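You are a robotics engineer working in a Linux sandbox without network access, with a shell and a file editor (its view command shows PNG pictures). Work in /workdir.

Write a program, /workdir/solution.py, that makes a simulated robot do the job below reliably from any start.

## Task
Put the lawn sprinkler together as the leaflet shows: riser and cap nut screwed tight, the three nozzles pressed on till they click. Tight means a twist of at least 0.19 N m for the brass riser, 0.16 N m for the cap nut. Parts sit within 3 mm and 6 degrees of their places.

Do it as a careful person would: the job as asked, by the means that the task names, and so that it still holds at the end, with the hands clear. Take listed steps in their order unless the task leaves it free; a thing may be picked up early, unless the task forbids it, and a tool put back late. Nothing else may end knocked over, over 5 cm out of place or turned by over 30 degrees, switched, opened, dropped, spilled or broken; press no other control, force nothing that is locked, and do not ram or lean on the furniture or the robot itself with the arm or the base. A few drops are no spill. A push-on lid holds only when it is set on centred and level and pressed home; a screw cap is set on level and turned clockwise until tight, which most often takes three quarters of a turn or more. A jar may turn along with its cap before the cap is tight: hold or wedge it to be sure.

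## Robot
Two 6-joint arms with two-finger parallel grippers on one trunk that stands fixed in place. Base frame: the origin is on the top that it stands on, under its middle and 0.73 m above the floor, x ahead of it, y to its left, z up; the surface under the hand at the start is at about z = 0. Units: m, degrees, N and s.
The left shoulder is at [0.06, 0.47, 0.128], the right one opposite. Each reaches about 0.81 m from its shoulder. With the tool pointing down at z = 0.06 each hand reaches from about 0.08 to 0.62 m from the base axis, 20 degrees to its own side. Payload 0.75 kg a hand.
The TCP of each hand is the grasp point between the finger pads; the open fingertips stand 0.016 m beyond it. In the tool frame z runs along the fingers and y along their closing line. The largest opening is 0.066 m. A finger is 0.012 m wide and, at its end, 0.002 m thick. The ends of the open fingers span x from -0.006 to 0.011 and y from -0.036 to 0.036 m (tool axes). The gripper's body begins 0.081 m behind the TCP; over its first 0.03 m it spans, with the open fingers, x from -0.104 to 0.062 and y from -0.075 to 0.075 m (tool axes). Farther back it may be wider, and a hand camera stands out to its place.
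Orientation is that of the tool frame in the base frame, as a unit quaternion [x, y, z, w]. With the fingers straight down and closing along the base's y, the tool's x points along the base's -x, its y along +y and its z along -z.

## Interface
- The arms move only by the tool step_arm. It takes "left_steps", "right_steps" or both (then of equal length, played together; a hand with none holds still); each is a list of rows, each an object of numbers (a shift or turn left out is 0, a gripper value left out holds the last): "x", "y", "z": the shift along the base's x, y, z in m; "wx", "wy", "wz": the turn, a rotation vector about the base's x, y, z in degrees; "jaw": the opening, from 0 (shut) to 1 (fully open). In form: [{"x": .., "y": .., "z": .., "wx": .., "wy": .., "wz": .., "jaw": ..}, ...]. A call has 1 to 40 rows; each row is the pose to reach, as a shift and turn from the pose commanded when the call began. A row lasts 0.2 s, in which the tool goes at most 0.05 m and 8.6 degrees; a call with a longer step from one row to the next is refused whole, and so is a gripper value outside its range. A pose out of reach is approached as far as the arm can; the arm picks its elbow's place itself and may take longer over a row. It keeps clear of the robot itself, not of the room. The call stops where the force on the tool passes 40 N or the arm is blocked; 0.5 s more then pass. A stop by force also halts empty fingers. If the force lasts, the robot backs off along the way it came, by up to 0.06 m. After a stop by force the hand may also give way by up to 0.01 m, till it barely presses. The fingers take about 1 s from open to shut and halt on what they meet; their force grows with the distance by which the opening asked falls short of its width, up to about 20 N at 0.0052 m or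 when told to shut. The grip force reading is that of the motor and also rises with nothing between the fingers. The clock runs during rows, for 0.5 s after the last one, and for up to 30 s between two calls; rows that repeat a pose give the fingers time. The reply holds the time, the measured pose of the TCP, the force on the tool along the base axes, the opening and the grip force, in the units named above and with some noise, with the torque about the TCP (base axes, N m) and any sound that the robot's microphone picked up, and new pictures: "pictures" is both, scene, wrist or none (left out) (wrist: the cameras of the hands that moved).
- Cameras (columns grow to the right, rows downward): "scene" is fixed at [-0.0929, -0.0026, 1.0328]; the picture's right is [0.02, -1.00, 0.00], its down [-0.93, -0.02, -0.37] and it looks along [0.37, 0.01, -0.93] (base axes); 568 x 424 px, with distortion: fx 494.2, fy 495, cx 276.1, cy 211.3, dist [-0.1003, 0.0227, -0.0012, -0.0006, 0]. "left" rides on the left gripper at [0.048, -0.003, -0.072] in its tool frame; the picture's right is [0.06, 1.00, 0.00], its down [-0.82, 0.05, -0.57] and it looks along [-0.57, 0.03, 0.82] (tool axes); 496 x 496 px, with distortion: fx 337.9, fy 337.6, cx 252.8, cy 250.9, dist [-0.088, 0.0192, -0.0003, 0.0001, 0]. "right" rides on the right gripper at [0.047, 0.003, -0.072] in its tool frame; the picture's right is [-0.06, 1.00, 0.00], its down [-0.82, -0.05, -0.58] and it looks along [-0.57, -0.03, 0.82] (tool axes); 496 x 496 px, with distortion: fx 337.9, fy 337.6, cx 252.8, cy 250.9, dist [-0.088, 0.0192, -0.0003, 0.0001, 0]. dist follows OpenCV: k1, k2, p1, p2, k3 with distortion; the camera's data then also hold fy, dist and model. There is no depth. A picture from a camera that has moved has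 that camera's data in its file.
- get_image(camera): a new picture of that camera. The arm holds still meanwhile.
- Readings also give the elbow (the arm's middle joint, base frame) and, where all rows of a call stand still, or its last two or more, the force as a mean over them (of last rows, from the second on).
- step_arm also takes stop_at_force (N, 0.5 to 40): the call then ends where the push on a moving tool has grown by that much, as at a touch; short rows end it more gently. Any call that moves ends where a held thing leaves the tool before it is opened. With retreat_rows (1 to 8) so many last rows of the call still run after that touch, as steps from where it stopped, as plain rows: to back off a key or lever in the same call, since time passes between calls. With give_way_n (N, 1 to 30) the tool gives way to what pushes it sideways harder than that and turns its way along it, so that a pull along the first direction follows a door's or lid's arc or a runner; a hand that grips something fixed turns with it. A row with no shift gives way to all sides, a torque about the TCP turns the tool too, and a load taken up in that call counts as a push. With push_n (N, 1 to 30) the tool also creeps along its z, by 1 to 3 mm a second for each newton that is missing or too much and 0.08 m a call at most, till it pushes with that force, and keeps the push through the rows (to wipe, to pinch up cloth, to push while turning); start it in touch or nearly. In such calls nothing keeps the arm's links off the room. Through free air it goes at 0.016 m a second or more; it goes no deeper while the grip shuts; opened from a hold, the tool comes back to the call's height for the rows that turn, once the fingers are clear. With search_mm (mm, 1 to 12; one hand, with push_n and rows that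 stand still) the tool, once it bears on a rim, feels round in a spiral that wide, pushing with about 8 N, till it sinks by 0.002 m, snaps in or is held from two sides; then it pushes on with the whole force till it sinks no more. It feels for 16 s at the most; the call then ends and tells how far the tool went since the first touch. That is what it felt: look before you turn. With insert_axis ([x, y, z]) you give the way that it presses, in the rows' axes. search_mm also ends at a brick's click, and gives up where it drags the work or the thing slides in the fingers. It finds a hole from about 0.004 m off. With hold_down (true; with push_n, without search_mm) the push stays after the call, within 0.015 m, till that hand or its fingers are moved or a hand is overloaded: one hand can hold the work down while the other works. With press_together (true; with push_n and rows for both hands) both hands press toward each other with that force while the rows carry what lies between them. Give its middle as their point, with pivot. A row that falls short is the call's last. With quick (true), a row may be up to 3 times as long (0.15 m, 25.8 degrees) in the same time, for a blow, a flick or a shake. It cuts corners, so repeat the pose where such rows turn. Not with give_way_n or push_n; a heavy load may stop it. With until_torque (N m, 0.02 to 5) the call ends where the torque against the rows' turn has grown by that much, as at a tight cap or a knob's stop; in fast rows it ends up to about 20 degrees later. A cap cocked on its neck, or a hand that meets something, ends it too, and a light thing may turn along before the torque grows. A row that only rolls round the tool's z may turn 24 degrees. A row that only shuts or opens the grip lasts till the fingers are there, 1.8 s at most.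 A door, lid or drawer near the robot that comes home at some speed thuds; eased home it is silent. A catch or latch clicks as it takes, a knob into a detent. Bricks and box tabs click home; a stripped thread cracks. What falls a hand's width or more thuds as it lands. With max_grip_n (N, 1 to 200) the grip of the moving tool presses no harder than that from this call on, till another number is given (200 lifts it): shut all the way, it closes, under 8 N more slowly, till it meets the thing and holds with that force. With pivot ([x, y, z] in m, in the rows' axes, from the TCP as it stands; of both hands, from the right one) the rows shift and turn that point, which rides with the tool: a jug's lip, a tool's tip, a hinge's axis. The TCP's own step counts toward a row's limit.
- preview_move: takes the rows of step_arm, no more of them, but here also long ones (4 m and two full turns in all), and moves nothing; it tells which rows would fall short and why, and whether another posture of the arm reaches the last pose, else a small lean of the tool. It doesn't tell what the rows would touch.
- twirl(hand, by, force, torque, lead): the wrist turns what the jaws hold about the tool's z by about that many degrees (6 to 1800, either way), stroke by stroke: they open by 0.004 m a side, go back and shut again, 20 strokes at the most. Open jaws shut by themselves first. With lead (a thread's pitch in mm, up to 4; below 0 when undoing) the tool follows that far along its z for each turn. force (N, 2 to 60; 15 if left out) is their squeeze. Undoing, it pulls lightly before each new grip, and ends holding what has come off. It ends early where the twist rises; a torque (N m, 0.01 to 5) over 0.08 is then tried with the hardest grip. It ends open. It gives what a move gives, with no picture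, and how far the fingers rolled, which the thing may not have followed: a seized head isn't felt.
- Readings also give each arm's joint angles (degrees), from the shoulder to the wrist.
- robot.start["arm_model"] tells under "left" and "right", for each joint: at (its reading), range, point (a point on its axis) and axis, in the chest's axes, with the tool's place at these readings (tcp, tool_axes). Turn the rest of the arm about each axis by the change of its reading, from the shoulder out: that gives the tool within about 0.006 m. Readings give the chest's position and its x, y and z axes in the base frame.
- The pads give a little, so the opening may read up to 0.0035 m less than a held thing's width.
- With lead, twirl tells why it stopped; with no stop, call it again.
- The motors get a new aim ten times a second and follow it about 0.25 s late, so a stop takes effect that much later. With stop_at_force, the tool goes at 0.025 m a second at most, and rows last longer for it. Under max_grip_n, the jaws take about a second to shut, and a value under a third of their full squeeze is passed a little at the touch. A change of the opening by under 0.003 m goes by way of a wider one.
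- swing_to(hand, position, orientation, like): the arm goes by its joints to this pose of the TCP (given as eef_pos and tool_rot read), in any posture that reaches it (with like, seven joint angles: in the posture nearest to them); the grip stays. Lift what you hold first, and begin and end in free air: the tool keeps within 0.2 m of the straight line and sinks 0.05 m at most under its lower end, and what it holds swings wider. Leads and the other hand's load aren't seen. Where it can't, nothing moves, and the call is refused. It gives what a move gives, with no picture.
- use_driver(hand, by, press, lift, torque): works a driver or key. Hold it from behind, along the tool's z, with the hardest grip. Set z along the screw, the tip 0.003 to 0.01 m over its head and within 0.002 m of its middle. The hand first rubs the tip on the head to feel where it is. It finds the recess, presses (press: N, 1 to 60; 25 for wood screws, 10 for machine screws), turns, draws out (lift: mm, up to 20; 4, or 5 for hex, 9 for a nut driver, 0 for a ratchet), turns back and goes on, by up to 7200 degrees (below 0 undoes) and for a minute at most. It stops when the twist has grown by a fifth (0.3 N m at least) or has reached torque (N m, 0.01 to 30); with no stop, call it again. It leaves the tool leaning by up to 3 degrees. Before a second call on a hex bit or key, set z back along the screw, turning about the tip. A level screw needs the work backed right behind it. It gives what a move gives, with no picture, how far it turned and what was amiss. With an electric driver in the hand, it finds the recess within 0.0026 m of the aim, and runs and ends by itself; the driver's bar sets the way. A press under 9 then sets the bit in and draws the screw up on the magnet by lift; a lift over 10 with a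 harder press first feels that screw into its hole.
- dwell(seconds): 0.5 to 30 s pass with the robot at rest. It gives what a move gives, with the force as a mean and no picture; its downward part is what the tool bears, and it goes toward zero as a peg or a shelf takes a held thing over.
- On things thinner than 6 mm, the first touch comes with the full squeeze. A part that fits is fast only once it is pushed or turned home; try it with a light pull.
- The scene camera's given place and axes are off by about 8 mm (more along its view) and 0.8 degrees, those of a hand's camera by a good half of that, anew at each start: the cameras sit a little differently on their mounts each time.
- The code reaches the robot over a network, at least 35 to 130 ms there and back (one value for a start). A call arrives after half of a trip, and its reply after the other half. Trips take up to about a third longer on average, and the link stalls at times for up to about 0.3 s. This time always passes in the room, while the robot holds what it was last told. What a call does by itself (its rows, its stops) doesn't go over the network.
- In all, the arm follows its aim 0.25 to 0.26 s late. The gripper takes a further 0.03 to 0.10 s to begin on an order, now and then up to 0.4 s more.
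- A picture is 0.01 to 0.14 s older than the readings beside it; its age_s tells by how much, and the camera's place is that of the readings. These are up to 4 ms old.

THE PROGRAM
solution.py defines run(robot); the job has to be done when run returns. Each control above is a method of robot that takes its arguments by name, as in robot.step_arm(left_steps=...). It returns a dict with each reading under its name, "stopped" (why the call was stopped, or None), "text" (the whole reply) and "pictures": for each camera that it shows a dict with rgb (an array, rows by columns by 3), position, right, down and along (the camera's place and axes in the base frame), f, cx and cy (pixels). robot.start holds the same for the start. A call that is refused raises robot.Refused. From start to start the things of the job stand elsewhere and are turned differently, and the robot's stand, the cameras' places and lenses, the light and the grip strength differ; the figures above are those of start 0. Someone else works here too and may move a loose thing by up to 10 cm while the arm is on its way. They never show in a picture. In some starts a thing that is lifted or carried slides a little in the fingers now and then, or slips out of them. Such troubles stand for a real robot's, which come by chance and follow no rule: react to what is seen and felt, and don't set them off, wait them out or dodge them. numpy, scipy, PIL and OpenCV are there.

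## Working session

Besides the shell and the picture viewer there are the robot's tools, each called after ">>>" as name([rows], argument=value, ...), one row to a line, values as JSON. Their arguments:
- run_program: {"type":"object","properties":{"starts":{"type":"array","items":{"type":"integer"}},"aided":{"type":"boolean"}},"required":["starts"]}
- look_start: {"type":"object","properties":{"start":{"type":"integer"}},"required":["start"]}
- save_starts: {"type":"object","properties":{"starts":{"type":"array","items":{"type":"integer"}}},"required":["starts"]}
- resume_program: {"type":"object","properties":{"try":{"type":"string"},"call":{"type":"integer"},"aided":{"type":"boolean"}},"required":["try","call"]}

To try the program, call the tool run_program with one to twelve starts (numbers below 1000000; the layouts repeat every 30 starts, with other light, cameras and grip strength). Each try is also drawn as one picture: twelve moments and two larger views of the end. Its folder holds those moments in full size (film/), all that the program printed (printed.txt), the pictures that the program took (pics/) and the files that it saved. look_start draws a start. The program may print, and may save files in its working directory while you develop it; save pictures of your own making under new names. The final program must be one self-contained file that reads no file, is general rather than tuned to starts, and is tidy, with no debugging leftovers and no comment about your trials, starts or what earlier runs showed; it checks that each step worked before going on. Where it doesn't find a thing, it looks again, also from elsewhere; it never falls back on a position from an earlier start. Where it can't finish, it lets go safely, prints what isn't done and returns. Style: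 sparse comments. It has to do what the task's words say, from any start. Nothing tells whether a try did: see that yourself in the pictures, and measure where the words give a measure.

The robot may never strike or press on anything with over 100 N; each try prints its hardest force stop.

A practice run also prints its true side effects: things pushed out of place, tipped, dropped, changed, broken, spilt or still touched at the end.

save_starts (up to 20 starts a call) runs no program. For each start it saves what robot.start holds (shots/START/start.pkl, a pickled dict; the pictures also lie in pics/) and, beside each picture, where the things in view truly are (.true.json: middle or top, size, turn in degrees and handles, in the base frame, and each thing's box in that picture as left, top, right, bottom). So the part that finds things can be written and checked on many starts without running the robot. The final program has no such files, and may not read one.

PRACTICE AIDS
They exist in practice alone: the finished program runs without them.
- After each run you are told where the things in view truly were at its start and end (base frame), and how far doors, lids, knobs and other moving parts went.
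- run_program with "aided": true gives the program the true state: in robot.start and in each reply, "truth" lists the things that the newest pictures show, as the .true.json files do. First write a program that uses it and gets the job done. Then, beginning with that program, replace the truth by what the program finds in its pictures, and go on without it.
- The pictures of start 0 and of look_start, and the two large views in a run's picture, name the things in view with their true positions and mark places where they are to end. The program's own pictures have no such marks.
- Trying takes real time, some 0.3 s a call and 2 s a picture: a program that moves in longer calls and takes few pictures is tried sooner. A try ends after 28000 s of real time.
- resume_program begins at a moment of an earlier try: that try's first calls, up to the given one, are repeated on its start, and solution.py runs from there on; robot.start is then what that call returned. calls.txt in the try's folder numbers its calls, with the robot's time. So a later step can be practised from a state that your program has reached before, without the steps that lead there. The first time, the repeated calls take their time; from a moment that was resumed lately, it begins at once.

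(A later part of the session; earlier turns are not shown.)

```bash
cd /workdir; cat src/75_plan.py src/80_job.py
```

```text
# ---------------------------------------------------------------- planning

HOVER = 0.03


class Step:
    """A part's way home. The heights are those of its lower end, given in mm over the foot's and kept from the seat.

    top: what it must pass over. entry: where the fit gets close. inside: below this it is in. aim: for the hand.
    """

    def __init__(self, part, seat, top, entry, inside, aim, torque=0):
        self.part, self.seat, self.torque = part, seat * MM, torque
        self.top, self.entry, self.inside, self.aim = (np.array([top, entry, inside, aim]) - seat) * MM


STEPS = [Step(SCREEN, 26, 43.5, 43.5, 33, 25.5), Step(RISER, 31.6, 52.6, 43.5, 40.5, 35.5, torque=0.19),
         Step(BUSH, 61.6, 110.6, 100, 80, 61), Step(ROTOR, 73.4, 110.6, 100, 85, 73),
         Step(NUT, 99.8, 110.6, 110.6, 110, 107.5, torque=0.16), *[Step(NOZZLE, 86.1, 95.4, 95.4, 88.6, 80)] * 3]


def cheapest(options):
    return min([(np.inf, None), *options], key=lambda option: option[0])


class Planner(Survey):
    """Chooses hands, grips and resting places.

    bare: the spigots that have no nozzle yet. setbacks: how often the present step has gone wrong.
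    """

    def __init__(self, robot):
        super().__init__(robot)
        self.bare, self.setbacks = [0, 1, 2], 0

    @property
    def rotor(self):
        return self.bench.fitted[5]

    def targets(self, step):
        return list(self.bare) if step.part is NOZZLE else [0]

    def place(self, step, target):
        out = self.rotor.pose[:3, :3] @ SPIGOTS[target] if step.part is NOZZLE else 0
        return pose(self.foot + UP * step.seat + out)

    def put_costs(self, arm, step, target, hold):
        """How awkward it is to fit a part that is held like this, for each spin about the part's axis."""
        points, columns = hand_points(opening(step.part)), self.bench.obstacles()
        poses = [spun(self.place(step, target), spin) @ inv(hold) for spin in SPINS]
        return np.array([self.bench.cost(arm, [raised(T, max(step.aim, 0) + 0.008), raised(T, step.top + HOVER)],
                                         points, columns) for T in poses])

    def endings(self, step):
        """The ways to fit a part: arm, grip, and the cost for each spin with which the part may be taken."""
        found = []
        for arm in self.arms:
            for lean in (0, 10, 20, 30):
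                grip = grip_frame(step.part, lean)
                costs = np.min([self.put_costs(arm, step, target, inv(grip)) for target in self.targets(step)], 0)
                costs = costs.min() if step.part.round else np.tile(costs.reshape(3, -1).min(0), 3)
                if np.isfinite(costs).any():
                    found.append((arm, grip, costs + lean / 10 * (1 + self.setbacks)))
        return found

    def best_pick(self, thing, ways):
        """The cheapest of these ways to take the thing: cost, and (arm, thing, grip)."""
        options = []
        for arm, grip, further in ways:
            costs = self.pick_costs(arm, thing, grip) + further
            options.append((costs.min(), (arm, thing, pose(R=rot(z=SPINS[costs.argmin()])) @ grip)))
        return cheapest(options)

    def spots(self, arm, thing, endings):
        """A few free places in this arm's reach, each with the cost of fitting an upright part from there."""
        def stretch(arm, spot):
            return 25 * max(0, abs(norm((spot - arm.base)[:2]) - 0.42) - 0.06)

        def guess(spot, room):
            onward = min(stretch(taker, spot) + np.min(costs) for taker, _, costs in endings)
            return stretch(arm, spot) + onward + 60 * max(0, 0.07 - room) + 2 * norm(spot - thing.middle)

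        found = []
        radius = norm(thing.part.points[:, :2], axis=1).max()
        for spot, _ in sorted(self.bench.free_spots(radius, [thing]), key=lambda item: guess(*item))[:40]:
            if len(found) < 5 and all(norm(spot - other) > 0.035 for _, other in found):
                cost = self.best_pick(Thing(thing.part, pose(spot)), endings)[0]
                found += [(cost, spot)] * int(cost < np.inf)
        return found

    def best_rest(self, arm, part, hold, spots, limit=np.inf):
        """The cheapest way to set a held part down: cost, and the tool's pose.

        A part that cannot be stood up yet is laid down so that the next grip can stand it up.
        """
        def left(angle):
            return tilt(rot(y=angle) @ DOWN @ hold[:3, 2])

        def penalty(angle):
            return abs(angle) / 30 + (left(angle) / 8 if left(angle) < 27 else 12 + abs(left(angle) - 100) / 6)

        def regrip(spot, heading):
            lying = pose(spot, leaning(110, heading)) @ pose(UP * -part.band.mean())
            lying = Thing(part, raised(lying, spot[2] - apply(lying, part.points)[:, 2].min()))
            return self.best_pick(lying, [(arm, grip_frame(part, lean), 0) for lean in (-60, 70)])[0]

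        points, columns, found = hand_points(opening(part)), self.bench.obstacles(), (limit, None)
        for angle in sorted(np.arange(-60, 61, 5), key=penalty):
            resting = pose(R=rot(y=angle) @ DOWN)
            resting = pose(-apply(resting @ hold, UP * part.band.mean())) @ resting
            resting = raised(resting, -apply(resting @ hold, part.points)[:, 2].min())
            for further, spot in spots:
                for spin in SPINS:
                    T, cost = spun(pose(spot), spin) @ resting, further + penalty(angle)
                    if cost < found[0] - 0.3:
                        cost += self.bench.cost(arm, [T, backed(T), raised(T, HOVER)], points, columns)
                        if left(angle) >= 27 and cost < found[0]:
                            cost += regrip(spot, bearing((T @ hold)[:3, 2]))
                        found = cheapest([found, (cost, T)])
        return found

    def best_shift(self, thing, endings, limit):
        """The cheapest way to move the thing to where it is easier to fit: cost, and (arm, thing, grip)."""
        found = (limit, None)
        for arm in self.arms:
            leans = range(-120, 121, 10) if thing.part.round else range(-30, 31, 10)
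            picks = [(lean, *self.best_pick(thing, [(arm, grip_frame(thing.part, lean), 0)])) for lean in leans]
            picks = sorted((pick for pick in picks if pick[1] < found[0]), key=lambda pick: abs(pick[0]))
            spots = self.spots(arm, thing, endings) if picks else []
            for _, cost, way in picks:
                rest, T = self.best_rest(arm, thing.part, inv(way[2]), spots, found[0] - cost)
                if T is not None:
                    found = (cost + rest, way)
        return found

    def plan(self, step):
        """How to take a part for this step next, and whether it can then go straight to its place."""
        things = [thing for thing in self.bench.loose if thing.part is step.part]
        if not things:
            raise Failure(f'no {step.part.name} was found')
        endings = self.endings(step)
        if not endings:
            raise Failure(f'the place of the {step.part.name} is out of reach')
        for self.bench.squeeze in np.arange(0, 0.04, 0.005):
            cost, way = cheapest(self.best_pick(thing, endings) for thing in things)
            shift = cheapest(self.best_shift(thing, endings, cost - 4) for thing in things)[1] if cost > 5 else None
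            if shift or way:
                self.log('plan', step.part.name, cost, 'shift' if shift else 'direct', (shift or way)[0].side, tilt(-(shift or way)[2][:3, 2]), 'squeeze', self.bench.squeeze)
                return shift or way, shift is None
        self.bench.squeeze = 0.0
        self.bench.loose.remove(things[0])
        raise Failure(f'the fingers cannot get at the {step.part.name}')


# ---------------------------------------------------------------- the job

STROKE = 135
RETRY_OFFSETS = np.array([[0, 0, 0], [0, 0, 0], [-1, 0, 0], [1, 0, 0], [0, 1, 0], [0, -1, 0]]) * 0.7 * MM


class Job(Planner):
    """Fits the parts in their order.

    caught: the load is on its place and must not be lifted. clicked: the spigot on which a nozzle has just clicked.
    hint: where to look first for a lost part.
    """

    def __init__(self, robot):
        super().__init__(robot)
        self.done, self.caught, self.clicked, self.hint = 0, False, None, None

    def about_axis(self, angle):
        return spun(pose(self.foot), angle) @ pose(-self.foot)

    def note_turn(self, target, point):
        """Turns the rotor and what is on it till this spigot is in line with the point."""
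        turn = self.about_axis(bearing(point - self.foot) - bearing(self.rotor.pose[:3, :3] @ SPIGOTS[target]))
        for thing in self.bench.fitted[5:]:
            thing.pose = turn @ thing.pose

    def find_spigot(self, view, target):
        view.hidden = view.hidden | view.silhouette(self.load, view.tool @ self.hold, 3)
        expected = self.rotor.pose @ pose(SPIGOTS[target])
        for span in (7.5, 25):
            share, T = best(fit([view], SPIGOT, self.about_axis(angle) @ expected, (1.5, 1.5, 0.4, 0.3, 0.3, 1))
                            for angle in np.arange(-span, span + 1, 2.5))
            if share > 0.48:
                break
        self.note('spigot', view, SPIGOT, T, share, expected)
        if share < 0.42:
            raise Failure('a spigot is not where it was')
        self.note_turn(target, T[:3, 3])
        return T[:3, 3]

    def overview(self):
        """Looks at the whole sprinkler and brings its place and the rotor's turn up to date."""
        for arm in sorted(self.arms, key=lambda arm: norm(arm.base - self.foot) - 0.15 * (arm in self.out)):
            height = 0.09 if self.done > 3 else 0.05
            view = self.look_at(arm, self.foot + UP * height, 0.22, (0, 60, -60)[self.setbacks % 3], 10)
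            if view:
                break
        else:
            raise Failure('the sprinkler is out of sight')
        self.sight(view)
        if self.done > 3:
            share, T = best(fit([view], ROTOR, spun(self.rotor.pose, angle), (0.7, 0.7, 0.5, 0.3, 0.3, 4), fine=(8, 5, 3, 2))
                            for angle in range(-60, 60, 4))
            self.note('rotor', view, ROTOR, T, share, self.rotor.pose)
            taken, red = [k for k in range(3) if k not in self.bare], view.colour('red')

            def redness(T):
                return sum(red[view.silhouette(NOZZLE, T @ pose(SPIGOTS[k] + UP * 0.0127))].sum() for k in taken)

            self.note_turn(0, apply(max((spun(T, angle) for angle in (0, 120, -120)), key=redness), SPIGOTS[0]))
        return view

    def perch(self, step, target, view):
        """The part's pose if the view shows it on its place or a little over it."""
        place, part = self.place(step, target), step.part
        guesses = [raised(place, height) for height in np.arange(0, step.top + 0.002, 0.004)]
        if part in (ROTOR, NOZZLE):
            guesses = [self.about_axis(angle) @ T for T in guesses[::1 if part.round else 2] for angle in (0, 3, -3, 6, -6)]
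        colour, fits = view.colour(part.colour), []
        for guess in guesses:
            share, T = fit([view], part, guess, (0.7, 0.7, 2, 0.7, 0.7, 3), fine=(7, 4, 2.5, 2))
            fits.append((share - 1.5 * (T[2, 3] - place[2, 3]), T))
        share, T = best(fits)
        shown = view.silhouette(part, T) & ~view.hidden
        coloured = colour[shown].mean() if shown.any() else 0
        self.note('perch', view, part, T, share, place)
        self.log('coloured', coloured)
        return T if share > (0.55 if step.torque else 0.42) and (coloured > 0.3 or part is BUSH) else None

    def confirm(self, step, view):
        """Whether this step's part sits on its place. One that is only perched there counts as loose again."""
        del self.bench.fitted[self.done + 2:]
        for target in [self.clicked] if self.clicked is not None else self.targets(step):
            place, T = self.place(step, target), self.perch(step, target, view)
            if T is None:
                continue
            thing, height = Thing(step.part, T), T[2, 3] - place[2, 3]
            self.bench.loose = [other for other in self.bench.loose if norm(other.middle - thing.middle) > 0.015]
            if step.part is NOZZLE:
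                self.note_turn(target, T[:3, 3])
                home, place = target == self.clicked, self.place(step, target)
            else:
                home = tilt(T[:3, 2]) < 4 and height < (step.inside + 0.002 if step.torque else 0.0035)
            if home:
                thing.pose = upright(T, place[:3, 3] + UP * max(height, 0) * bool(step.torque))
            (self.bench.fitted if home else self.bench.loose).append(thing)
            return home
        return False

    def lift(self, arm, thing, grip):
        self.hint = thing.middle
        try:
            self.take(arm, thing, grip)
        finally:
            self.bench.squeeze = 0.0
        if self.rise(arm, HOVER):
            raise Failure('the arm was ' + arm.reply['stopped'])
        self.inspect(arm, arm.look())

    def set_down(self, arm, step):
        """Puts the load on a free spot and looks how it came to rest."""
        part = self.load
        spots = self.spots(arm, Thing(part, arm.tool() @ self.hold), self.endings(step))
        for _ in range(3):
            cost, T = self.best_rest(arm, part, self.hold, spots)
            if T is None:
                raise Failure(f'there is no room for the {part.name}')
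            self.log('rest', cost, T[:3, 3], tilt(-T[:3, 2]), tilt((T @ self.hold)[:3, 2]))
            planned = T @ self.hold
            self.travel(arm, raised(T, HOVER))
            self.inspect(arm, arm.look())
            if tilt(planned[:3, 2], (T @ self.hold)[:3, 2]) < 6:
                break
        T = raised(T, apply(planned, part.points)[:, 2].min() - apply(T @ self.hold, part.points)[:, 2].min())
        arm.approach(raised(T, 0.008), self.hold[:3, 3], side=0.003)
        arm.sink(raised(T, -0.001), self.hold[:3, 3], 0.003, give=0.003)
        self.hint = Thing(part, T @ self.hold).middle
        self.release(arm)
        self.examine(arm, self.hint, [part])

    def carry(self, arm, step):
        """Brings the load over the place that suits the way it is held, and returns that target."""
        options = [(cost, (target, spin)) for target in self.targets(step)
                   for cost, spin in zip(self.put_costs(arm, step, target, self.hold), SPINS)
                   if step.part.round or spin % 120 == 0]
        choice = cheapest(options)[1]
        if choice is None or tilt(-self.hold[:3, 2]) > 42:
            raise Failure(f'the {step.part.name} has shifted in the fingers')
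        target, spin = choice
        self.travel(arm, raised(spun(self.place(step, target), spin), step.top + HOVER) @ inv(self.hold))
        return target

    def take_aim(self, arm, step, target):
        """The tool's pose at which the load would be seated, from a new picture of both."""
        view = arm.look()
        T = self.inspect(arm, view)
        if step.part is NOZZLE:
            return upright(T, self.find_spigot(view, target) + UP * 0.0127) @ inv(self.hold)
        self.sight(view)
        T = upright(T, self.place(step, target)[:3, 3])
        return (T if step.part.round else spun(T, -wrap(bearing(T[:3, 0]), 120))) @ inv(self.hold)

    def line_up(self, arm, step, target):
        """Brings the load close over its place. Returns the target and the tool's pose at which it would be seated."""
        for _ in range(6):
            goal, tip = self.take_aim(arm, step, target), self.hold[:3, 3]
            over = raised(goal, step.top + 0.017)
            miss = arm.miss(over, tip)
            if norm(miss[:2]) < 0.003 and abs(miss[2]) < 0.005 and norm(miss[3:5]) < 2.5:
                return target, goal
            if norm(miss[:2]) > 0.02 or norm(miss[3:]) > 15 or arm.solve(over, -2) is None:
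                target = self.carry(arm, step)
            else:
                arm.approach(over, tip, side=0.0025)
        raise Failure(f'the {step.part.name} could not be lined up')

    def seat(self, arm, step):
        """Lowers the load onto its place till it is in, and returns the target that it is on."""
        target = self.carry(arm, step)
        for attempt, offset in enumerate(RETRY_OFFSETS):
            target, goal = self.line_up(arm, step, target)
            goal, tip = pose(rot(z=arm.q[0]) @ offset) @ goal, self.hold[:3, 3]
            arm.heard.clear()
            arm.sink(raised(goal, step.aim), tip, step.entry - step.aim)
            T = self.inspect(arm, arm.look())
            off = T[:3, 3] - apply(goal, tip)
            self.log('SEAT', step.part.name, off * 1e3, 'inside', step.inside * 1e3, 'tilt', tilt(T[:3, 2]))
            low = off[2] < step.inside + attempt * 0.3 * MM
            if arm.clicked or low and norm(off[:2]) < 0.006 and tilt(T[:3, 2]) < (4 if step.torque else 9):
                self.caught = True
                return target
            self.rise(arm, step.top + HOVER - off[2])
        raise Failure(f'the {step.part.name} would not go on')

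    def press(self, arm, step, target):
        """Presses the nozzle on till it clicks, then takes back the turn that this gave the rotor."""
        for _ in range(8):
            if arm.clicked or arm.push(0.003, self.hold[:3, 3]):
                break
        arm.relax()
        if not arm.clicked:
            raise Failure('the nozzle did not click')
        self.clicked = target
        T = self.inspect(arm, arm.look())
        turn = -wrap(bearing(T[:3, 3] - self.foot), 120)
        self.log('rotor turned', -turn)
        goal = self.about_axis(turn) @ raised(arm.tool(), self.place(step, target)[2, 3] - T[2, 3])
        if 1.5 < abs(turn) < 20 and arm.solve(goal) is not None:
            arm.line(goal, learning=0)
        self.note_turn(target, apply(arm.tool(), self.hold[:3, 3]))

    def put(self, step):
        """Brings a part to its place and lets go of it there. Returns a view of the result."""
        for _ in range(5):
            self.survey([later.part for later in STEPS[self.done:]], self.hint)
            (arm, thing, grip), direct = self.plan(step)
            self.lift(arm, thing, grip)
            if direct:
                break
            self.set_down(arm, step)
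        else:
            raise Failure(f'the {step.part.name} could not be taken in the right way')
        target = self.seat(arm, step)
        if step.part is NOZZLE:
            self.press(arm, step, target)
        self.bench.fitted.append(Thing(step.part, arm.tool() @ self.hold))
        self.release(arm, max(BACK_OFF, step.top + 0.012))
        view = arm.look()
        if step.part is not NOZZLE:
            self.sight(view)
        return view

    def stroke(self, arm, step):
        """Turns the gripped part as far as the wrist goes; tells whether it came tight."""
        for _ in range(4):
            if arm.aim[5] > STROKE - 5 or not arm.roll(STROKE - arm.aim[5], 6, until_torque=0.12):
                break
            for _ in range(16):
                twist = arm.twist()
                self.log('twist', twist, arm.q[5], arm.lag[5])
                if twist > step.torque + 0.14:
                    break
                arm.roll(1.5)
            if twist > step.torque + 0.08:
                return True
        return False

    def screw(self, step):
        """Screws the seated part down, stroke by stroke, till it is tight on its seat."""
        def over(arm, roll):
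            T = raised(self.bench.fitted[-1].pose, 0.0015) @ grip_frame(step.part, 0, centred=True)
            q = arm.solve(T, -30)
            return T if q is None else spun(T, roll - q[5])

        def cost(arm):
            poses = [over(arm, 0), raised(over(arm, 0), 0.02)]
            return self.bench.cost(arm, poses, hand_points(JAW), self.bench.obstacles(self.bench.fitted)) - (arm in self.out)

        arm, tight = min(self.arms, key=cost), False
        starts = [raised(over(arm, -STROKE), height) for height in (0.04, 0.033, 0.026)]
        self.travel(arm, next((T for T in starts if arm.solve(T) is not None), starts[-1]), opening(step.part))
        for _ in range(18):
            view = arm.look()
            self.sight(view)
            if not self.confirm(step, view):
                raise Failure(f'the {step.part.name} is not on its thread')
            if tight and self.bench.fitted[-1].pose[2, 3] < self.place(step, 0)[2, 3] + 0.003:
                return self.rise(arm, BACK_OFF)
            arm.roll(-STROKE - arm.aim[5], 22)
            arm.approach(over(arm, -STROKE), UP * TIP)
            arm.grip(0)
            if abs(arm.width - step.part.width) > 0.005:
                raise Failure(f'the fingers missed the {step.part.name}')
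            tight = self.stroke(arm, step)
            arm.relax()
            arm.grip(opening(step.part))
        raise Failure(f'the {step.part.name} did not come tight')

    def recover(self, step):
        """Empties the hand: lets go of a load that is on its place, and sets any other down."""
        arm = self.out[0]
        arm.relax()
        arm.rest(rows=4)
        if self.load and not self.holds(arm):
            self.hint = arm.tool()[:3, 3] * [1, 1, 0]
        elif self.load and not self.caught:
            try:
                return self.set_down(arm, step)
            except Failure as trouble:
                print('While setting a part down:', trouble)
                if self.load and self.holds(arm):
                    return None
        self.load = None
        arm.grip(max(arm.width, opening(step.part)))
        return self.rise(arm, BACK_OFF, -arm.tool()[:3, 2])

    def install(self, step):
        self.clicked = None
        for self.setbacks in range(9):
            try:
                if self.setbacks:
                    self.recover(step)
                self.caught = False
                if self.load:
                    continue
                if not (self.setbacks and self.confirm(step, self.overview())):
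                    if self.clicked is not None and self.setbacks < 4:
                        continue
                    self.clicked = None
                    if not self.confirm(step, self.put(step)):
                        raise Failure(f'the {step.part.name} is not seen on its place')
                if step.torque:
                    self.screw(step)
                if step.part is NOZZLE:
                    self.bare.remove(self.clicked)
                self.done += 1
                return
            except (Failure, self.arms[0].robot.Refused) as trouble:
                print(f'Setback with the {step.part.name}:', trouble)
                self.log('SETBACK', step.part.name, trouble)
        raise Failure(f'the {step.part.name} could not be fitted')

    def leave(self):
        """Lets go of whatever is still held, low over the bench, and takes the hands away."""
        if self.load:
            self.recover(STEPS[self.done])
        if self.load:
            arm = self.out[0]
            drop = apply(arm.tool() @ self.hold, self.load.points)[:, 2].min()
            arm.sink(raised(arm.tool(), -drop), self.hold[:3, 3], drop)
            self.release(arm)
        for arm in self.arms:
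            self.park(arm)


def run(robot):
    job = Job(robot)
    try:
        job.prepare()
        for step in STEPS:
            job.install(step)
            job.checkpoint()
    except (Failure, robot.Refused) as trouble:
        print('Stopped:', trouble)
    try:
        job.leave()
    except (Failure, robot.Refused) as trouble:
        print('The hands could not be taken clear:', trouble)
    left = [step.part.name for step in STEPS[job.done:]]
    print('Not fitted: ' + ', '.join(left) if left else 'The sprinkler is assembled.')
```

```bash
cd /workdir; cat src/20_shapes.py src/30_vision.py; cat dev/hooks.py dev/build.sh; cat /tmp/calls.py
```

```text
# ---------------------------------------------------------------- the parts

class Shape:
    """A body of revolution. The profile is (radius, height) in mm, counter-clockwise."""

    def __init__(self, profile, creases=(), hidden=()):
        self.profile = np.array(profile) * MM
        self.creases, self.hidden = creases, hidden
        self.sides = np.roll(self.profile, -1, 0) - self.profile
        self.normals = unit(self.sides[:, ::-1] * [1, -1])
        self.radius, self.height = self.profile.max(0)
        corners = np.round(self.profile * 1e4).astype(np.int32) + np.int32([0, 4])
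        corners[corners[:, 0] == 0, 0] = -10
        solid = cv2.fillPoly(np.zeros(corners.max(0)[::-1] + 5, np.uint8), [corners], 1)
        self.solid = cv2.erode(solid, np.ones((5, 5), np.uint8)) > 0
        around = np.radians(np.arange(0, 360, 15))
        self.rings = np.stack([np.c_[r * np.cos(around), r * np.sin(around), around * 0 + z] for r, z in self.profile])

    def blocks(self, X, directions):
        reach = np.linspace(0, 1, 40)[1:, None] ** 1.5 * np.hypot(2 * self.radius, self.height)
        Y = (X[:, None] + directions[:, None] * reach) * 1e4
        rows = np.clip(Y[..., 2] + 4.5, 0, self.solid.shape[0] - 1).astype(int)
        columns = np.minimum(np.hypot(Y[..., 0], Y[..., 1]) + 0.5, self.solid.shape[1] - 1).astype(int)
        return self.solid[rows, columns].any(1)

    def edges(self, eye, spacing):
        """Visible edge points, their tangents, and whether each is on the outline."""
        away, above = np.hypot(eye[0], eye[1]) + 1e-9, eye[2]
        points, tangents, grazing = [], [], []
        for i, (r, z) in enumerate(self.profile):
            before, after = self.normals[i - 1], self.normals[i]
            if r > 0 and i not in self.hidden:
                count = max(12, int(2 * np.pi * r / spacing))
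                f = (np.arange(count) + 0.5) * 2 * np.pi / count
                one, two = [n[0] * (away * np.cos(f) - r) + n[1] * (above - z) > 0 for n in (before, after)]
                graze = (one ^ two) & (before[0] * after[1] > before[1] * after[0])
                keep = graze | (one & two & (i in self.creases))
                f = f[keep]
                points.append(np.c_[r * np.cos(f), r * np.sin(f), f * 0 + z])
                tangents.append(np.c_[-np.sin(f), np.cos(f), f * 0])
                grazing.append(graze[keep])
            cosine = (after[0] * r - after[1] * (above - z)) / (after[0] * away) if after[0] > 0.05 else 2
            if abs(cosine) < 1:
                count = max(1, round(norm(self.sides[i]) * away / norm(eye) / spacing))
                along = self.profile[i] + self.sides[i] * (np.arange(count)[:, None] + 0.5) / count
                for sign in (1, -1):
                    plane = np.array([[cosine, sign * np.sqrt(1 - cosine ** 2), 0], UP])
                    points.append(along @ plane)
                    tangents.append(np.tile(unit(self.sides[i]) @ plane, (count, 1)))
                    grazing.append(np.ones(count, bool))
        R = rot(z=bearing(eye))
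        X, tangents, grazing = np.vstack(points) @ R.T, np.vstack(tangents) @ R.T, np.concatenate(grazing)
        back = unit(eye - X)
        seen = ~self.blocks(X, back)
        return X[seen], tangents[seen], (grazing & ~self.blocks(X, -back))[seen]


class Part:
    """A kind of part: its shapes with their offsets, its colour, and the band (mm) where it is gripped."""

    def __init__(self, name, colour, shape, band=None, extras=()):
        self.name, self.colour, self.shape = name, colour, shape
        self.band = np.array(band or (0, 0)) * MM
        self.pieces = [(shape, np.zeros(3)), *extras]
        self.points = np.vstack([s.rings.reshape(-1, 3) + offset for s, offset in self.pieces])
        self.slices = np.array([np.vstack(pair) + offset for s, offset in self.pieces for pair in zip(s.rings, s.rings[1:])])
        self.width, self.height = 2 * shape.radius, shape.height
        self.round = not extras

    def core(self, X):
        """For points on the surface, points deep inside the same piece."""
        offsets = np.array([offset for _, offset in self.pieces])
        nearest = offsets[np.argmin(norm(X[:, None] - offsets, axis=2), 1)]
        return nearest + UP * np.clip(X[:, 2:], 0.2 * self.height, 0.8 * self.height)

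    def edges(self, eye, spacing):
        found = [(offset, *s.edges(eye - offset, spacing)) for s, offset in self.pieces]
        return [np.concatenate(column) for column in zip(*[(X + offset, t, o) for offset, X, t, o in found])]


SPIGOTS = [rot(z=angle)[:, 0] * 80 * MM for angle in (0, 120, 240)]
SPIGOT_SHAPE = Shape([(0, 0), (9.3, 0), (9.3, 12.7), (4.6, 12.7), (4.6, 22), (0, 22)], (2, 3, 4))

FOOT = Part('foot', 'green', Shape([(0, 0), (82, 0), (82, 4.5), (20.9, 24), (20.9, 43.5), (10.25, 43.5),
                                    (10.25, 20), (0, 20)], (4, 5), (3, 6)))
SCREEN = Part('grit screen', 'blue', Shape([(0, 0), (9.7, 0), (9.7, 17.4), (14.46, 17.4), (14.46, 26.5),
                                            (8.65, 26.5), (8.65, 3), (0, 3)], (4, 5), (6,)), (18, 26.5))
RISER = Part('brass riser', 'gold', Shape([(22, 0), (25.5, 0), (25.5, 25), (6.87, 29.9), (6.87, 66.9), (4.82, 69.3),
                                            (4.82, 76.7), (3.92, 79), (0, 79), (0, 20), (22, 20)], (2, 3, 4, 7), (1, 10)),
             (3, 24))
BUSH = Part('bearing bush', 'white', Shape([(7.47, 0), (13.9, 0), (13.9, 12.1), (7.47, 12.1)], (0, 1, 2, 3)), (2, 12))
ROTOR = Part('rotor', 'gold', Shape([(7.1, 0), (17.9, 0), (17.9, 24.7), (7.1, 24.7)], (2, 3)), (13, 24.7),
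             [(SPIGOT_SHAPE, offset) for offset in SPIGOTS])
NUT = Part('cap nut', 'gold', Shape([(6, 0), (14, 0), (14.9, 1.5), (14.9, 14), (12.3, 18.6), (7, 21), (0, 22.3),
                                      (0, 12), (6, 12)], (0, 3), (8,)), (2, 13))
NOZZLE = Part('nozzle', 'red', Shape([(4.9, 0), (8.85, 0), (8.85, 12.3), (4.43, 23.7), (1.15, 23.7), (1.15, 10),
                                      (4.9, 10)], (0, 4), (5, 6)), (2, 12.3))
HUB = Part('hub', 'gold', ROTOR.shape)
SPIGOT = Part('spigot', 'gold', SPIGOT_SHAPE)
CONNECTOR = Part('hose connector', 'gold', Shape([(0, 0), (13, 0), (13, 50), (0, 50)]))


# ---------------------------------------------------------------- pictures

MOUNT = {'left': pose(np.array([47.4, -2.7, -71.6]) * MM, rot(-28.06, -26.42, 83.61)),
         'right': pose(np.array([47.4, 2.9, -71.3]) * MM, rot(-26.86, -28.50, 90.19))}
# One finger as its camera sees it, in the tool frame, with y counted from its inner face.
FINGER_OUTLINE = np.array([[14.3, 12.7, -10], [9.59, 0.04, 15.59], [-0.7, -0.08, 15.29], [-9.68, 2.4, -10]]) * MM
FINGER_HULL = np.array([[10, 0, 16], [-1, 0, 16], [10, 2, 15], [-1, 2, 15], [24, 0, -62], [-31, 7, -72],
                        [24, 40, -62], [-31, 42, -72]]) * MM


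def fingers(points, width):
    return np.array([(points + [0, width / 2, 0]) * [1, sign, 1] for sign in (1, -1)])


class View:
    """A picture from a hand's camera. Its pose follows the arm's calibration."""

    grids = {}

    def __init__(self, arm, picture):
        self.arm, self.q, self.width, self.rgb = arm, arm.q, arm.width, picture['rgb']
        self.focus = np.array([picture['f'], picture.get('fy', picture['f'])])
        self.centre = np.array([picture['cx'], picture['cy']])
        self.dist = np.array(picture.get('dist', np.zeros(5)))
        self.size = np.array(self.rgb.shape[1::-1])
        self.log = cv2.GaussianBlur(np.log(self.rgb.astype(np.float32) + 12), (0, 0), 0.7)
        if arm.side not in self.grids:
            K = np.array([[self.focus[0], 0, self.centre[0]], [0, self.focus[1], self.centre[1]], [0, 0, 1]])
            uv = np.indices(self.size).T.reshape(-1, 1, 2).astype(np.float32)
            rays = cv2.undistortPointsIter(uv, K, self.dist, None, None, (cv2.TERM_CRITERIA_COUNT, 10, 0))
            self.grids[arm.side] = rays.reshape(*self.size[::-1], 2)
        self.grid = self.grids[arm.side]
        self.update()

    def update(self):
        self.tool = self.arm.tool(self.q)
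        self.camera = self.tool @ self.arm.mount
        self.eye = self.camera[:3, 3]
        self.hidden = self.cover(apply(self.tool, fingers(FINGER_HULL, self.width)), 4)

    def flat(self, X):
        P = (X - self.eye) @ self.camera[:3, :3]
        return P[..., :2] / np.maximum(P[..., 2:], 0.002)

    def pixels(self, X):
        xy = np.clip(self.flat(X), -3, 3)
        x, y, (k1, k2, p1, p2, k3) = xy[..., 0], xy[..., 1], self.dist
        r = x * x + y * y
        skew = np.stack([2 * p1 * x * y + p2 * (r + 2 * x * x), p1 * (r + 2 * y * y) + 2 * p2 * x * y], -1)
        return (xy * (1 + r * (k1 + r * (k2 + r * k3)))[..., None] + skew) * self.focus + self.centre

    def on_plane(self, uv, z):
        """Where the rays of these pixels meet a level plane."""
        u, v = np.clip(np.round(uv).astype(int), 0, self.size - 1).T
        ray = self.grid[v, u] @ self.camera[:3, :2].T + self.camera[:3, 2]
        return self.eye + ray * (z - self.eye[2]) / np.minimum(ray[..., 2:], -1e-3)

    def cover(self, clouds, margin):
        """The pixels that these convex clouds of points cover."""
        canvas = np.zeros((800, 800), np.uint8)
        for cloud in clouds:
            cv2.fillConvexPoly(canvas, cv2.convexHull(np.int32(np.clip(self.flat(cloud), -40, 40) * 350 + 400.5)), 1)
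        canvas = cv2.dilate(canvas, np.ones((2 * margin + 1,) * 2, np.uint8))
        return cv2.remap(canvas, self.grid * 350 + 400, None, cv2.INTER_NEAREST) > 0

    def shows(self, X, margin=3):
        uv = self.pixels(X)
        u, v = np.clip(uv.astype(int), 0, self.size - 1).T
        return ((uv > margin) & (uv < self.size - 1 - margin)).all(-1) & ~self.hidden[v, u]

    def across(self, X, tangents):
        uv = self.pixels(X)
        return uv, unit(self.pixels(X + tangents * 0.1 * MM) - uv)[:, ::-1] * [1, -1]

    def silhouette(self, part, T, margin=0):
        canvas = np.zeros(self.size[::-1], np.uint8)
        for points in np.int32(self.pixels(apply(T, part.slices)) * 8):
            cv2.fillConvexPoly(canvas, cv2.convexHull(points), 1, shift=3)
        return (cv2.dilate(canvas, np.ones((2 * margin + 1,) * 2, np.uint8)) if margin else canvas) > 0

    def colour(self, name):
        """How surely each pixel has this colour, from 0 to 1."""
        r, g, b = (self.log - self.arm.cast).transpose(2, 0, 1)
        if name == 'white':
            size = int(0.008 * self.focus[0] / max(self.eye[2], 0.08)) * 2 + 1
            light = (g + b) / 2
            brighter = cv2.morphologyEx(light, cv2.MORPH_TOPHAT, cv2.getStructuringElement(cv2.MORPH_ELLIPSE, (size, size)))
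            nearby = cv2.dilate(cv2.medianBlur(brighter, 5), np.ones((size, size), np.uint8))
            score = np.minimum((brighter - np.maximum(0.07, 0.35 * nearby - 0.04)) / 0.08, (0.24 - np.hypot(r - g, g - b)) / 0.08)
        elif name == 'gold':
            score = np.minimum((g - b - 0.39) / 0.15, (0.32 - abs(r - g - 0.25)) / 0.1)
        else:
            score = {'green': g - 0.6 * r - 0.4 * b - 0.08, 'red': r - 1.4 * g + 0.4 * b - 0.22,
                     'blue': b - 0.5 * (r + g) - 0.2}[name] / 0.15
        return np.clip(score, 0, 1)

    def blobs(self, colour, known=()):
        """Patches of this colour that the known things do not explain: place on the bench, diameter and outline."""
        mask = (self.colour(colour) > 0.5) & ~self.hidden
        for thing in known:
            if thing.part.colour == colour and (thing.middle - self.eye) @ self.camera[:3, 2] > 0.05:
                mask &= ~self.silhouette(thing.part, thing.pose, 6)
        mask = cv2.morphologyEx(np.uint8(mask), cv2.MORPH_CLOSE, np.ones((3, 3), np.uint8))
        found = []
        for outline in cv2.findContours(mask, cv2.RETR_EXTERNAL, cv2.CHAIN_APPROX_NONE)[0]:
            moments = cv2.moments(outline)
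            if moments['m00'] > 30:
                point = self.on_plane(np.array([moments['m10'], moments['m01']]) / moments['m00'], 0.02)
                scale = (point - self.eye) @ self.camera[:3, 2] / self.focus[0]
                found.append((point, (2 * np.sqrt(moments['m00'] / np.pi) + 1) * scale, outline))
        return found


def sample(image, uv):
    return cv2.remap(image, uv.astype(np.float32), None, cv2.INTER_LINEAR, borderValue=(np.nan,) * 3)


def edge_offsets(image, uv, normals, outline, reach):
    """Distance along each normal to the nearest strong edge, and how clear that edge is."""
    steps = np.arange(-reach - 1, reach + 1.01, 0.5)
    line, along = uv[:, None] + normals[:, None] * steps[:, None], (normals[:, ::-1] * [-1, 1])[:, None]
    values = sum(sample(image, line + k * along) for k in (-1.5, 0, 1.5)) / 3
    change = np.nan_to_num(values[:, 4:] - values[:, :-4])
    light = change.mean(2)
    hue = norm(change - light[..., None], axis=2)
    strength, steps = np.where(outline[:, None], np.hypot(0.15 * light, hue), np.hypot(light, 2 * hue)), steps[2:-2]
    before, here, after = strength[:, :-2], strength[:, 1:-1], strength[:, 2:]
    peak = (here >= before) & (here > after) & (before > 0) & (after > 0)
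    best = np.arange(len(uv)), np.argmax(peak * here * np.exp(-0.8 * (steps[1:-1] / reach) ** 2), 1)
    fine = 0.25 * (before - after) / np.minimum(before - 2 * here + after, -1e-9)
    return steps[1:-1][best[1]] + np.clip(fine[best], -0.25, 0.25), np.clip((here * peak)[best] / 0.06 - 0.33, 0, 1)


def colour_offsets(image, uv, normals, reach):
    """Distance along each outward normal to where the part's colour ends, and how clearly it ends."""
    steps = np.arange(-reach - 4, reach + 5.0)
    values, n = sample(image, uv[:, None] + normals[:, None] * steps[:, None]), len(steps)
    drop = np.nan_to_num(sum(values[:, 4 - k:n - 4 - k] - values[:, 4 + k:n - 4 + k] for k in (1, 2, 4)) / 3)
    best = np.argmax(drop * np.exp(-0.5 * (steps[4:-4] / reach) ** 2), 1)
    return steps[4:-4][best], np.clip(drop[np.arange(len(uv)), best] * 2 - 0.5, 0, 1)


def fit(views, part, guess, doubt, rough=(), fine=(6, 4, 2.5, 2), axes=np.eye(3), held=False):
    """Moves the guessed pose till the part's edges lie on those in the pictures.

    doubt: how far the guess may be off, in mm along and degrees about the axes. rough, fine: search widths in
    pixels, for the border of the part's colour and for sharp edges. Returns the share of edges found and the pose.
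    """
    T, spread = guess, np.array(doubt) * np.repeat([MM, 1], 3)
    masks = [np.where(view.hidden & (not held), np.float32('nan'), np.float32(1)) for view in views]
    colours = [view.colour(part.colour) * mask for view, mask in zip(views, masks)] if rough else masks
    logs = [view.log * mask[..., None] for view, mask in zip(views, masks)]
    share = 0.0
    for stage, reach in enumerate([*rough, *fine]):
        J, offsets, clear = [], [], []
        by_colour = stage < len(rough)
        for view, colour, log in zip(views, colours, logs):
            eye = apply(inv(T), view.eye)
            local, tangents, outline = part.edges(eye, norm(eye) / view.focus[0] * 4)
            X = apply(T, local)
            between = held and abs(apply(inv(view.tool), X)[:, 1]) < view.width / 2 + 0.003
            keep = (view.shows(X) | between) & (outline | (not by_colour))
            if keep.sum() < 8:
                continue
            X, local, outline = X[keep], local[keep], outline[keep]
            uv, normals = view.across(X, tangents[keep] @ T[:3, :3].T)
            if by_colour:
                inner = view.pixels(apply(T, part.core(local)))
                normals *= np.sign(((uv - inner) * normals).sum(1))[:, None]
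            offset, weight = (colour_offsets(colour, uv, normals, reach) if by_colour
                              else edge_offsets(log, uv, normals, outline, reach))
            moves = [*axes.T, *(np.radians(np.cross(axis, X - T[:3, 3])) for axis in axes.T)]
            J.append(np.stack([((view.pixels(X + 1e-5 * m) - uv) * normals).sum(1) * 1e5 for m in moves], 1))
            offsets.append(offset)
            clear.append(weight)
        if not J:
            return 0.0, T
        J, offsets, clear = np.vstack(J), np.concatenate(offsets), np.concatenate(clear)
        home, step = (difference(guess, T).reshape(2, 3) @ axes).ravel(), np.zeros(6)
        for k in range(6):
            scale = max(2 if by_colour else 0.6, reach * 0.6 ** (k + 1 - by_colour))
            weight = clear / (1 + ((offsets - J @ step) / scale) ** 2) ** 2 / (9 if by_colour else 1)
            step = np.linalg.solve(J.T @ (J * weight[:, None]) + np.diag(spread ** -2.0),
                                   J.T @ (weight * offsets) + home / spread ** 2)
        share = np.mean(clear * (abs(offsets - J @ step) < (3 if by_colour else 1)))
        T = pose(T[:3, 3] + axes @ step[:3], rot(*axes @ step[3:]) @ T[:3, :3])
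    return share, T


def best(scored):
    return max(scored, key=lambda item: item[0])


def patch(view, part, point, known):
    """The pixels of the part's colour that belong to whatever lies near this point."""
    blobs = [blob for blob in view.blobs(part.colour, known) if norm(blob[0] - point) < 0.13]
    canvas = np.zeros(view.size[::-1], np.uint8)
    if blobs:
        main = best((min(blob[1], part.width) - 0.4 * norm(blob[0] - point), blob) for blob in blobs)[1]
        for place, _, outline in blobs:
            if norm(place - main[0]) < (0.012 if part.round else 0.105):
                cv2.fillPoly(canvas, [outline], 1)
    return canvas > 0


def attitudes(part):
    if not part.round:
        tilts = [np.eye(3)] + [rot(*rot(z=angle)[:, 0] * 12) for angle in range(0, 360, 60)]
        return [R @ rot(z=angle) for R in tilts for angle in range(0, 120, 6)]
    counts = {angle: max(1, round(18 * np.sin(np.radians(angle)))) for angle in range(0, 181, 18)}
    return [leaning(angle, 360 * k / count) for angle, count in counts.items() for k in range(count)]


def recognise(views, part, point, known):
    """How well the part can explain two views of this point, in any attitude; and its pose."""
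    def middle(mask):
        moments = cv2.moments(np.uint8(mask), True)
        return np.array([moments['m10'], moments['m01']]) / max(moments['m00'], 1)

    def drawn(what, T):
        return [view.silhouette(what, T) & ~view.hidden for view in views]

    def overlap(T):
        return np.mean([np.count_nonzero(a & b) / np.count_nonzero(a | b) for a, b in zip(drawn(part, T), masks)])

    def centred(T):
        centre = apply(T, UP * part.height / 2)
        J = np.vstack([(view.pixels(centre + np.eye(3) * MM) - view.pixels(centre)).T for view in views])
        off = np.concatenate([aim - middle(mask) for aim, mask in zip(middles, drawn(body, T))])
        return pose(np.linalg.solve(J.T @ J + 0.01 * np.eye(3), J.T @ off) * MM) @ T

    def judged(guess, doubt):
        share, T = fit(views, part, guess, doubt, (8, 4) if part.colour != 'white' else (), (8, 5, 3, 2.5))
        lowest = apply(T, part.points)[:, 2].min()
        return share + overlap(T) - 30 * max(0, -0.005 - lowest) - 5 * max(0, lowest - BOARD - 0.005), T

    body, inward = part if part.round else HUB, pose(UP * -0.35 * part.height)
    masks = [patch(view, part, point, known) for view in views]
    if not all(mask.any() for mask in masks):
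        return 0.0, None
    middles = [middle(patch(view, body, point, known)) for view in views]
    start = centred(centred(pose(point) @ inward))
    guesses = [start @ inv(inward) @ pose(R=R) @ inward for R in attitudes(part)]
    ranked, varied = sorted(map(centred, guesses) if part.round else guesses, key=overlap, reverse=True), []
    for T in ranked[:40]:
        if all(tilt(T[:3, 2], other[:3, 2]) > (30 if part.round else 5) for other in varied):
            varied.append(T)
    score, T = best(judged(T, (4, 4, 4, 12, 12, 12)) for T in varied[:7] + [start, guesses[-1]] * part.round)
    if part is BUSH and T[2, 2] < 0:
        T = T @ pose(UP * part.height, DOWN)
    level = BOARD * (start[2, 3] > BOARD / 2)
    standing, S = best(judged(upright(T, [*p[:2], level]), (4, 4, 0.5, 0.2, 0.2, 3)) for p in (start[:3, 3], T[:3, 3]))
    if standing > score - (0.25 if tilt(T[:3, 2]) < 8 else 0.08):
        score, T = max(score, standing), S
    return score, pose(T[:3, 3], leaning(tilt(T[:3, 2]), bearing(T[:3, 2]))) if part.round else T


def find_fingers(views):
    """Where the tool point lies in the camera's frame, from the outline of the dark open fingers."""
    view = views[0]
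    bright = np.median([v.log.mean(2) for v in views], 0).astype(np.float32)
    corners = apply(view.tool, fingers(FINGER_OUTLINE, view.width))
    points, tangents = [], []
    for sign, finger in zip((1, -1), corners):
        for a, b, count in zip(finger, finger[1:], (14, 8, 14)):
            points.append(a + (b - a) * np.linspace(0.1, 0.9, count)[:, None])
            tangents.append(np.tile(sign * unit(b - a), (count, 1)))
    X = np.vstack(points)
    normals = view.across(X, np.vstack(tangents))[1]
    shift = np.zeros(3)
    for span, gap in ((16, 6), (4, 3), (1, 1.5), (0.3, 1)):
        shifts = shift + (np.indices((13, 13, 13)).reshape(3, -1).T - 6) / 6 * span * MM
        uv = view.pixels(X + shifts[:, None])
        contrast = np.nan_to_num(sample(bright, uv - gap * normals) - sample(bright, uv + gap * normals))
        shift = shifts[np.argmax(np.minimum(contrast, 1.2).mean(1))]
    return apply(inv(view.camera), view.tool[:3, 3] + shift)




# ================= dev only =================
import pickle, sys, os, time
np.set_printoptions(precision=2, suppress=True, linewidth=200)
LOG = []; OUT = open('out.txt', 'w'); NOTES = []; VIEWS = []


class Rec:
    def __init__(s, robot):
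        s.r = robot; s.start = robot.start; s.Refused = robot.Refused; LOG.append(('start', None, robot.start)); s.truth = {}
        s.keep(robot.start)
    def keep(s, rep):
        for name in {t['name'] for t in rep.get('truth') or []}:
            s.truth[name] = [t for t in rep['truth'] if t['name'] == name]
    def __getattr__(s, name):
        def f(**kw):
            rep = getattr(s.r, name)(**kw); LOG.append((name, kw, rep)); s.keep(rep)
            t = rep.get('text', '')
            extra = [l for l in t.split('\n') if l.startswith(('heard', 'stopped')) or (l and 'pictures' not in kw and not l.startswith(('time_s', 'left_', 'right_', 'chest', 'left joints', 'right joints', 'truth', 'taken')))]
            if extra: log('   text:', ' | '.join(extra)[:400])
            return rep
        return f


def log(*a):
    print(f'[{len(LOG) - 1} {LOG[-1][2].get("time_s", 0):.0f}s]', *[round(float(x), 4) if isinstance(x, float) else x for x in a], file=OUT, flush=True)


def _note(self, tag, view, part, T, share, guess=None):
    if T is None: return log(tag, part.name, 'NONE')
    d = difference(T, guess) * [1e3, 1e3, 1e3, 1, 1, 1] if guess is not None else ''
    tr = [t for t in LOG[-1][2].get('truth') or [] if t['name'] == TRUE.get(part)]
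    tr = min(tr, key=lambda t: norm(t['centre'][:2] - T[:2, 3])) if tr and tag != 'cal' else None
    log(tag, part.name, 'share %.2f' % share, 'pos', T[:3, 3] * 1e3, 'tilt %.1f' % tilt(T[:3, 2]), 'moved', d, f"TRUE {tr['centre'][:2]} {tr['foot_top_z'][0]} t{tr['tilt']} y{tr['yaw']:.0f}" if tr else '')
    VIEWS.append(dict(call=len(LOG) - 1, tag=tag, part=part.name, T=T, share=share, guess=guess, side=view.arm.side, errors=view.arm.errors, cast=view.arm.cast, hold=self.hold,
                      load=self.load and self.load.name, fitted=[(t.part.name, t.pose) for t in self.bench.fitted], loose=[(t.part.name, t.pose) for t in self.bench.loose]))
    sc = 3; im = np.clip((view.rgb[:, :, ::-1] / 255.) ** 0.7 * 255, 0, 255).astype(np.uint8)
    im = cv2.resize(im, None, fx=sc, fy=sc, interpolation=cv2.INTER_CUBIC)
    eye = apply(inv(T), view.eye); X, t, o = part.edges(eye, norm(eye) / 338 * 4); uv = view.pixels(apply(T, X))
    if not len(uv): return
    for q, k in zip(uv, o): cv2.circle(im, tuple(np.round(((q + .5) * sc - .5) * 16).astype(int)), 22, (0, 255, 0) if k else (255, 0, 255), -1, cv2.LINE_AA, 4)
    uv = np.clip(uv, 0, 495); c = (uv.min(0) + uv.max(0)) / 2; r = np.ptp(uv, axis=0).max() / 2 + 22
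    im = cv2.resize(cv2.getRectSubPix(im, (int(r * 2 * sc),) * 2, tuple(c * sc)), (200, 200), interpolation=cv2.INTER_AREA)
    cv2.putText(im, f'{len(LOG) - 1} {tag} {share:.2f}', (3, 13), 0, 0.45, (0, 255, 255), 1); NOTES.append((len(LOG) - 1, tag, im))


def _trace(self, goal, tip, way):
    e = self.miss(goal, tip); u = rot(z=-self.q[0]); left = -e[:3] @ way
    log('   step left %.1f' % (left * 1e3), 'side', (u @ (e[:3] + left * way))[:2] * 1e3, 'turn', u @ e[3:], 'F', self.reply[self.side + '_ft_force'])


Arm.trace = _trace
Arm.log = staticmethod(log)
Hands.note = _note
Hands.log = staticmethod(log)
PARTS = {p.name: p for p in (FOOT, SCREEN, RISER, BUSH, ROTOR, NUT, NOZZLE, CONNECTOR, SPIGOT)}
TRUE = {FOOT: 'sprinkler foot', SCREEN: 'grit screen', RISER: 'brass riser', BUSH: 'bearing bush', ROTOR: 'three-arm rotor', NUT: 'cap nut', NOZZLE: 'arm nozzle'}


def _checkpoint(job):
    log('CHECKPOINT', job.done)


Job.checkpoint = _checkpoint


def _finish():
    pickle.dump(LOG, open('log.pkl', 'wb')); pickle.dump((NOTES, VIEWS), open('notes.pkl', 'wb'))


_inner_run = run


def run(robot):
    import threading, signal, traceback
    def late(*a): raise KeyboardInterrupt('watchdog')
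    try:
        signal.signal(signal.SIGALRM, late); signal.alarm(int(LIMIT))
    except Exception as e:
        print('no alarm', e)
    def kill():
        threading.Event().wait(LIMIT + 45); sys.stdout.flush(); os._exit(3)
    threading.Thread(target=kill, daemon=True).start()
    t0 = time.time()
    try:
        _inner_run(Rec(robot))
    except BaseException:
        log(traceback.format_exc()); print(traceback.format_exc()[-700:])
    finally:
        print('calls', len(LOG), 'real %.0f' % (time.time() - t0), 'cpu %.0f' % time.process_time()); _finish()
#!/bin/bash
# usage: build.sh LIMIT [extra.py...]
cd /workdir; L=$1; shift; cat src/[1-8]*.py "$@" dev/hooks.py > solution.py; echo -e "\n\nLIMIT = $L" >> solution.py; python3 -m py_compile solution.py
import pickle, sys, numpy as np
np.set_printoptions(precision=2, suppress=True, linewidth=220)
L = pickle.load(open(sys.argv[1] + '/log.pkl', 'rb'))
name = sys.argv[4] if len(sys.argv) > 4 else None
for i in range(int(sys.argv[2]), int(sys.argv[3]) + 1):
    n, kw, r = L[i]
    side = 'left' if kw and ('left_steps' in kw or kw.get('hand') == 'left') else 'right'
    rows = kw.get(side + '_steps') if kw else None
    last = rows[-1] if rows else {}
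    tr = [t for t in r.get('truth') or [] if name and name in t['name']]
    print(i, n[:5], side[0], len(rows or []), 'cmd', np.array([last.get(k, 0) * (1e3 if len(k) == 1 else 1) for k in ('x', 'y', 'z', 'wx', 'wy', 'wz')]), 'jaw %.2f' % rows[0]['jaw'] if rows and 'jaw' in rows[0] else '',
          'pos', np.array(r[side + '_eef_pos']) * 1e3, 'w %.1f' % (r[side + '_grip_width'] * 1e3), 'F', r[side + '_ft_force'], 'T', r[side + '_ft_torque'], r['stopped'] or '', [l for l in r['text'].split('\n') if l.startswith('heard')] or '', [(t['centre'], t['tilt']) for t in tr] or '')
```

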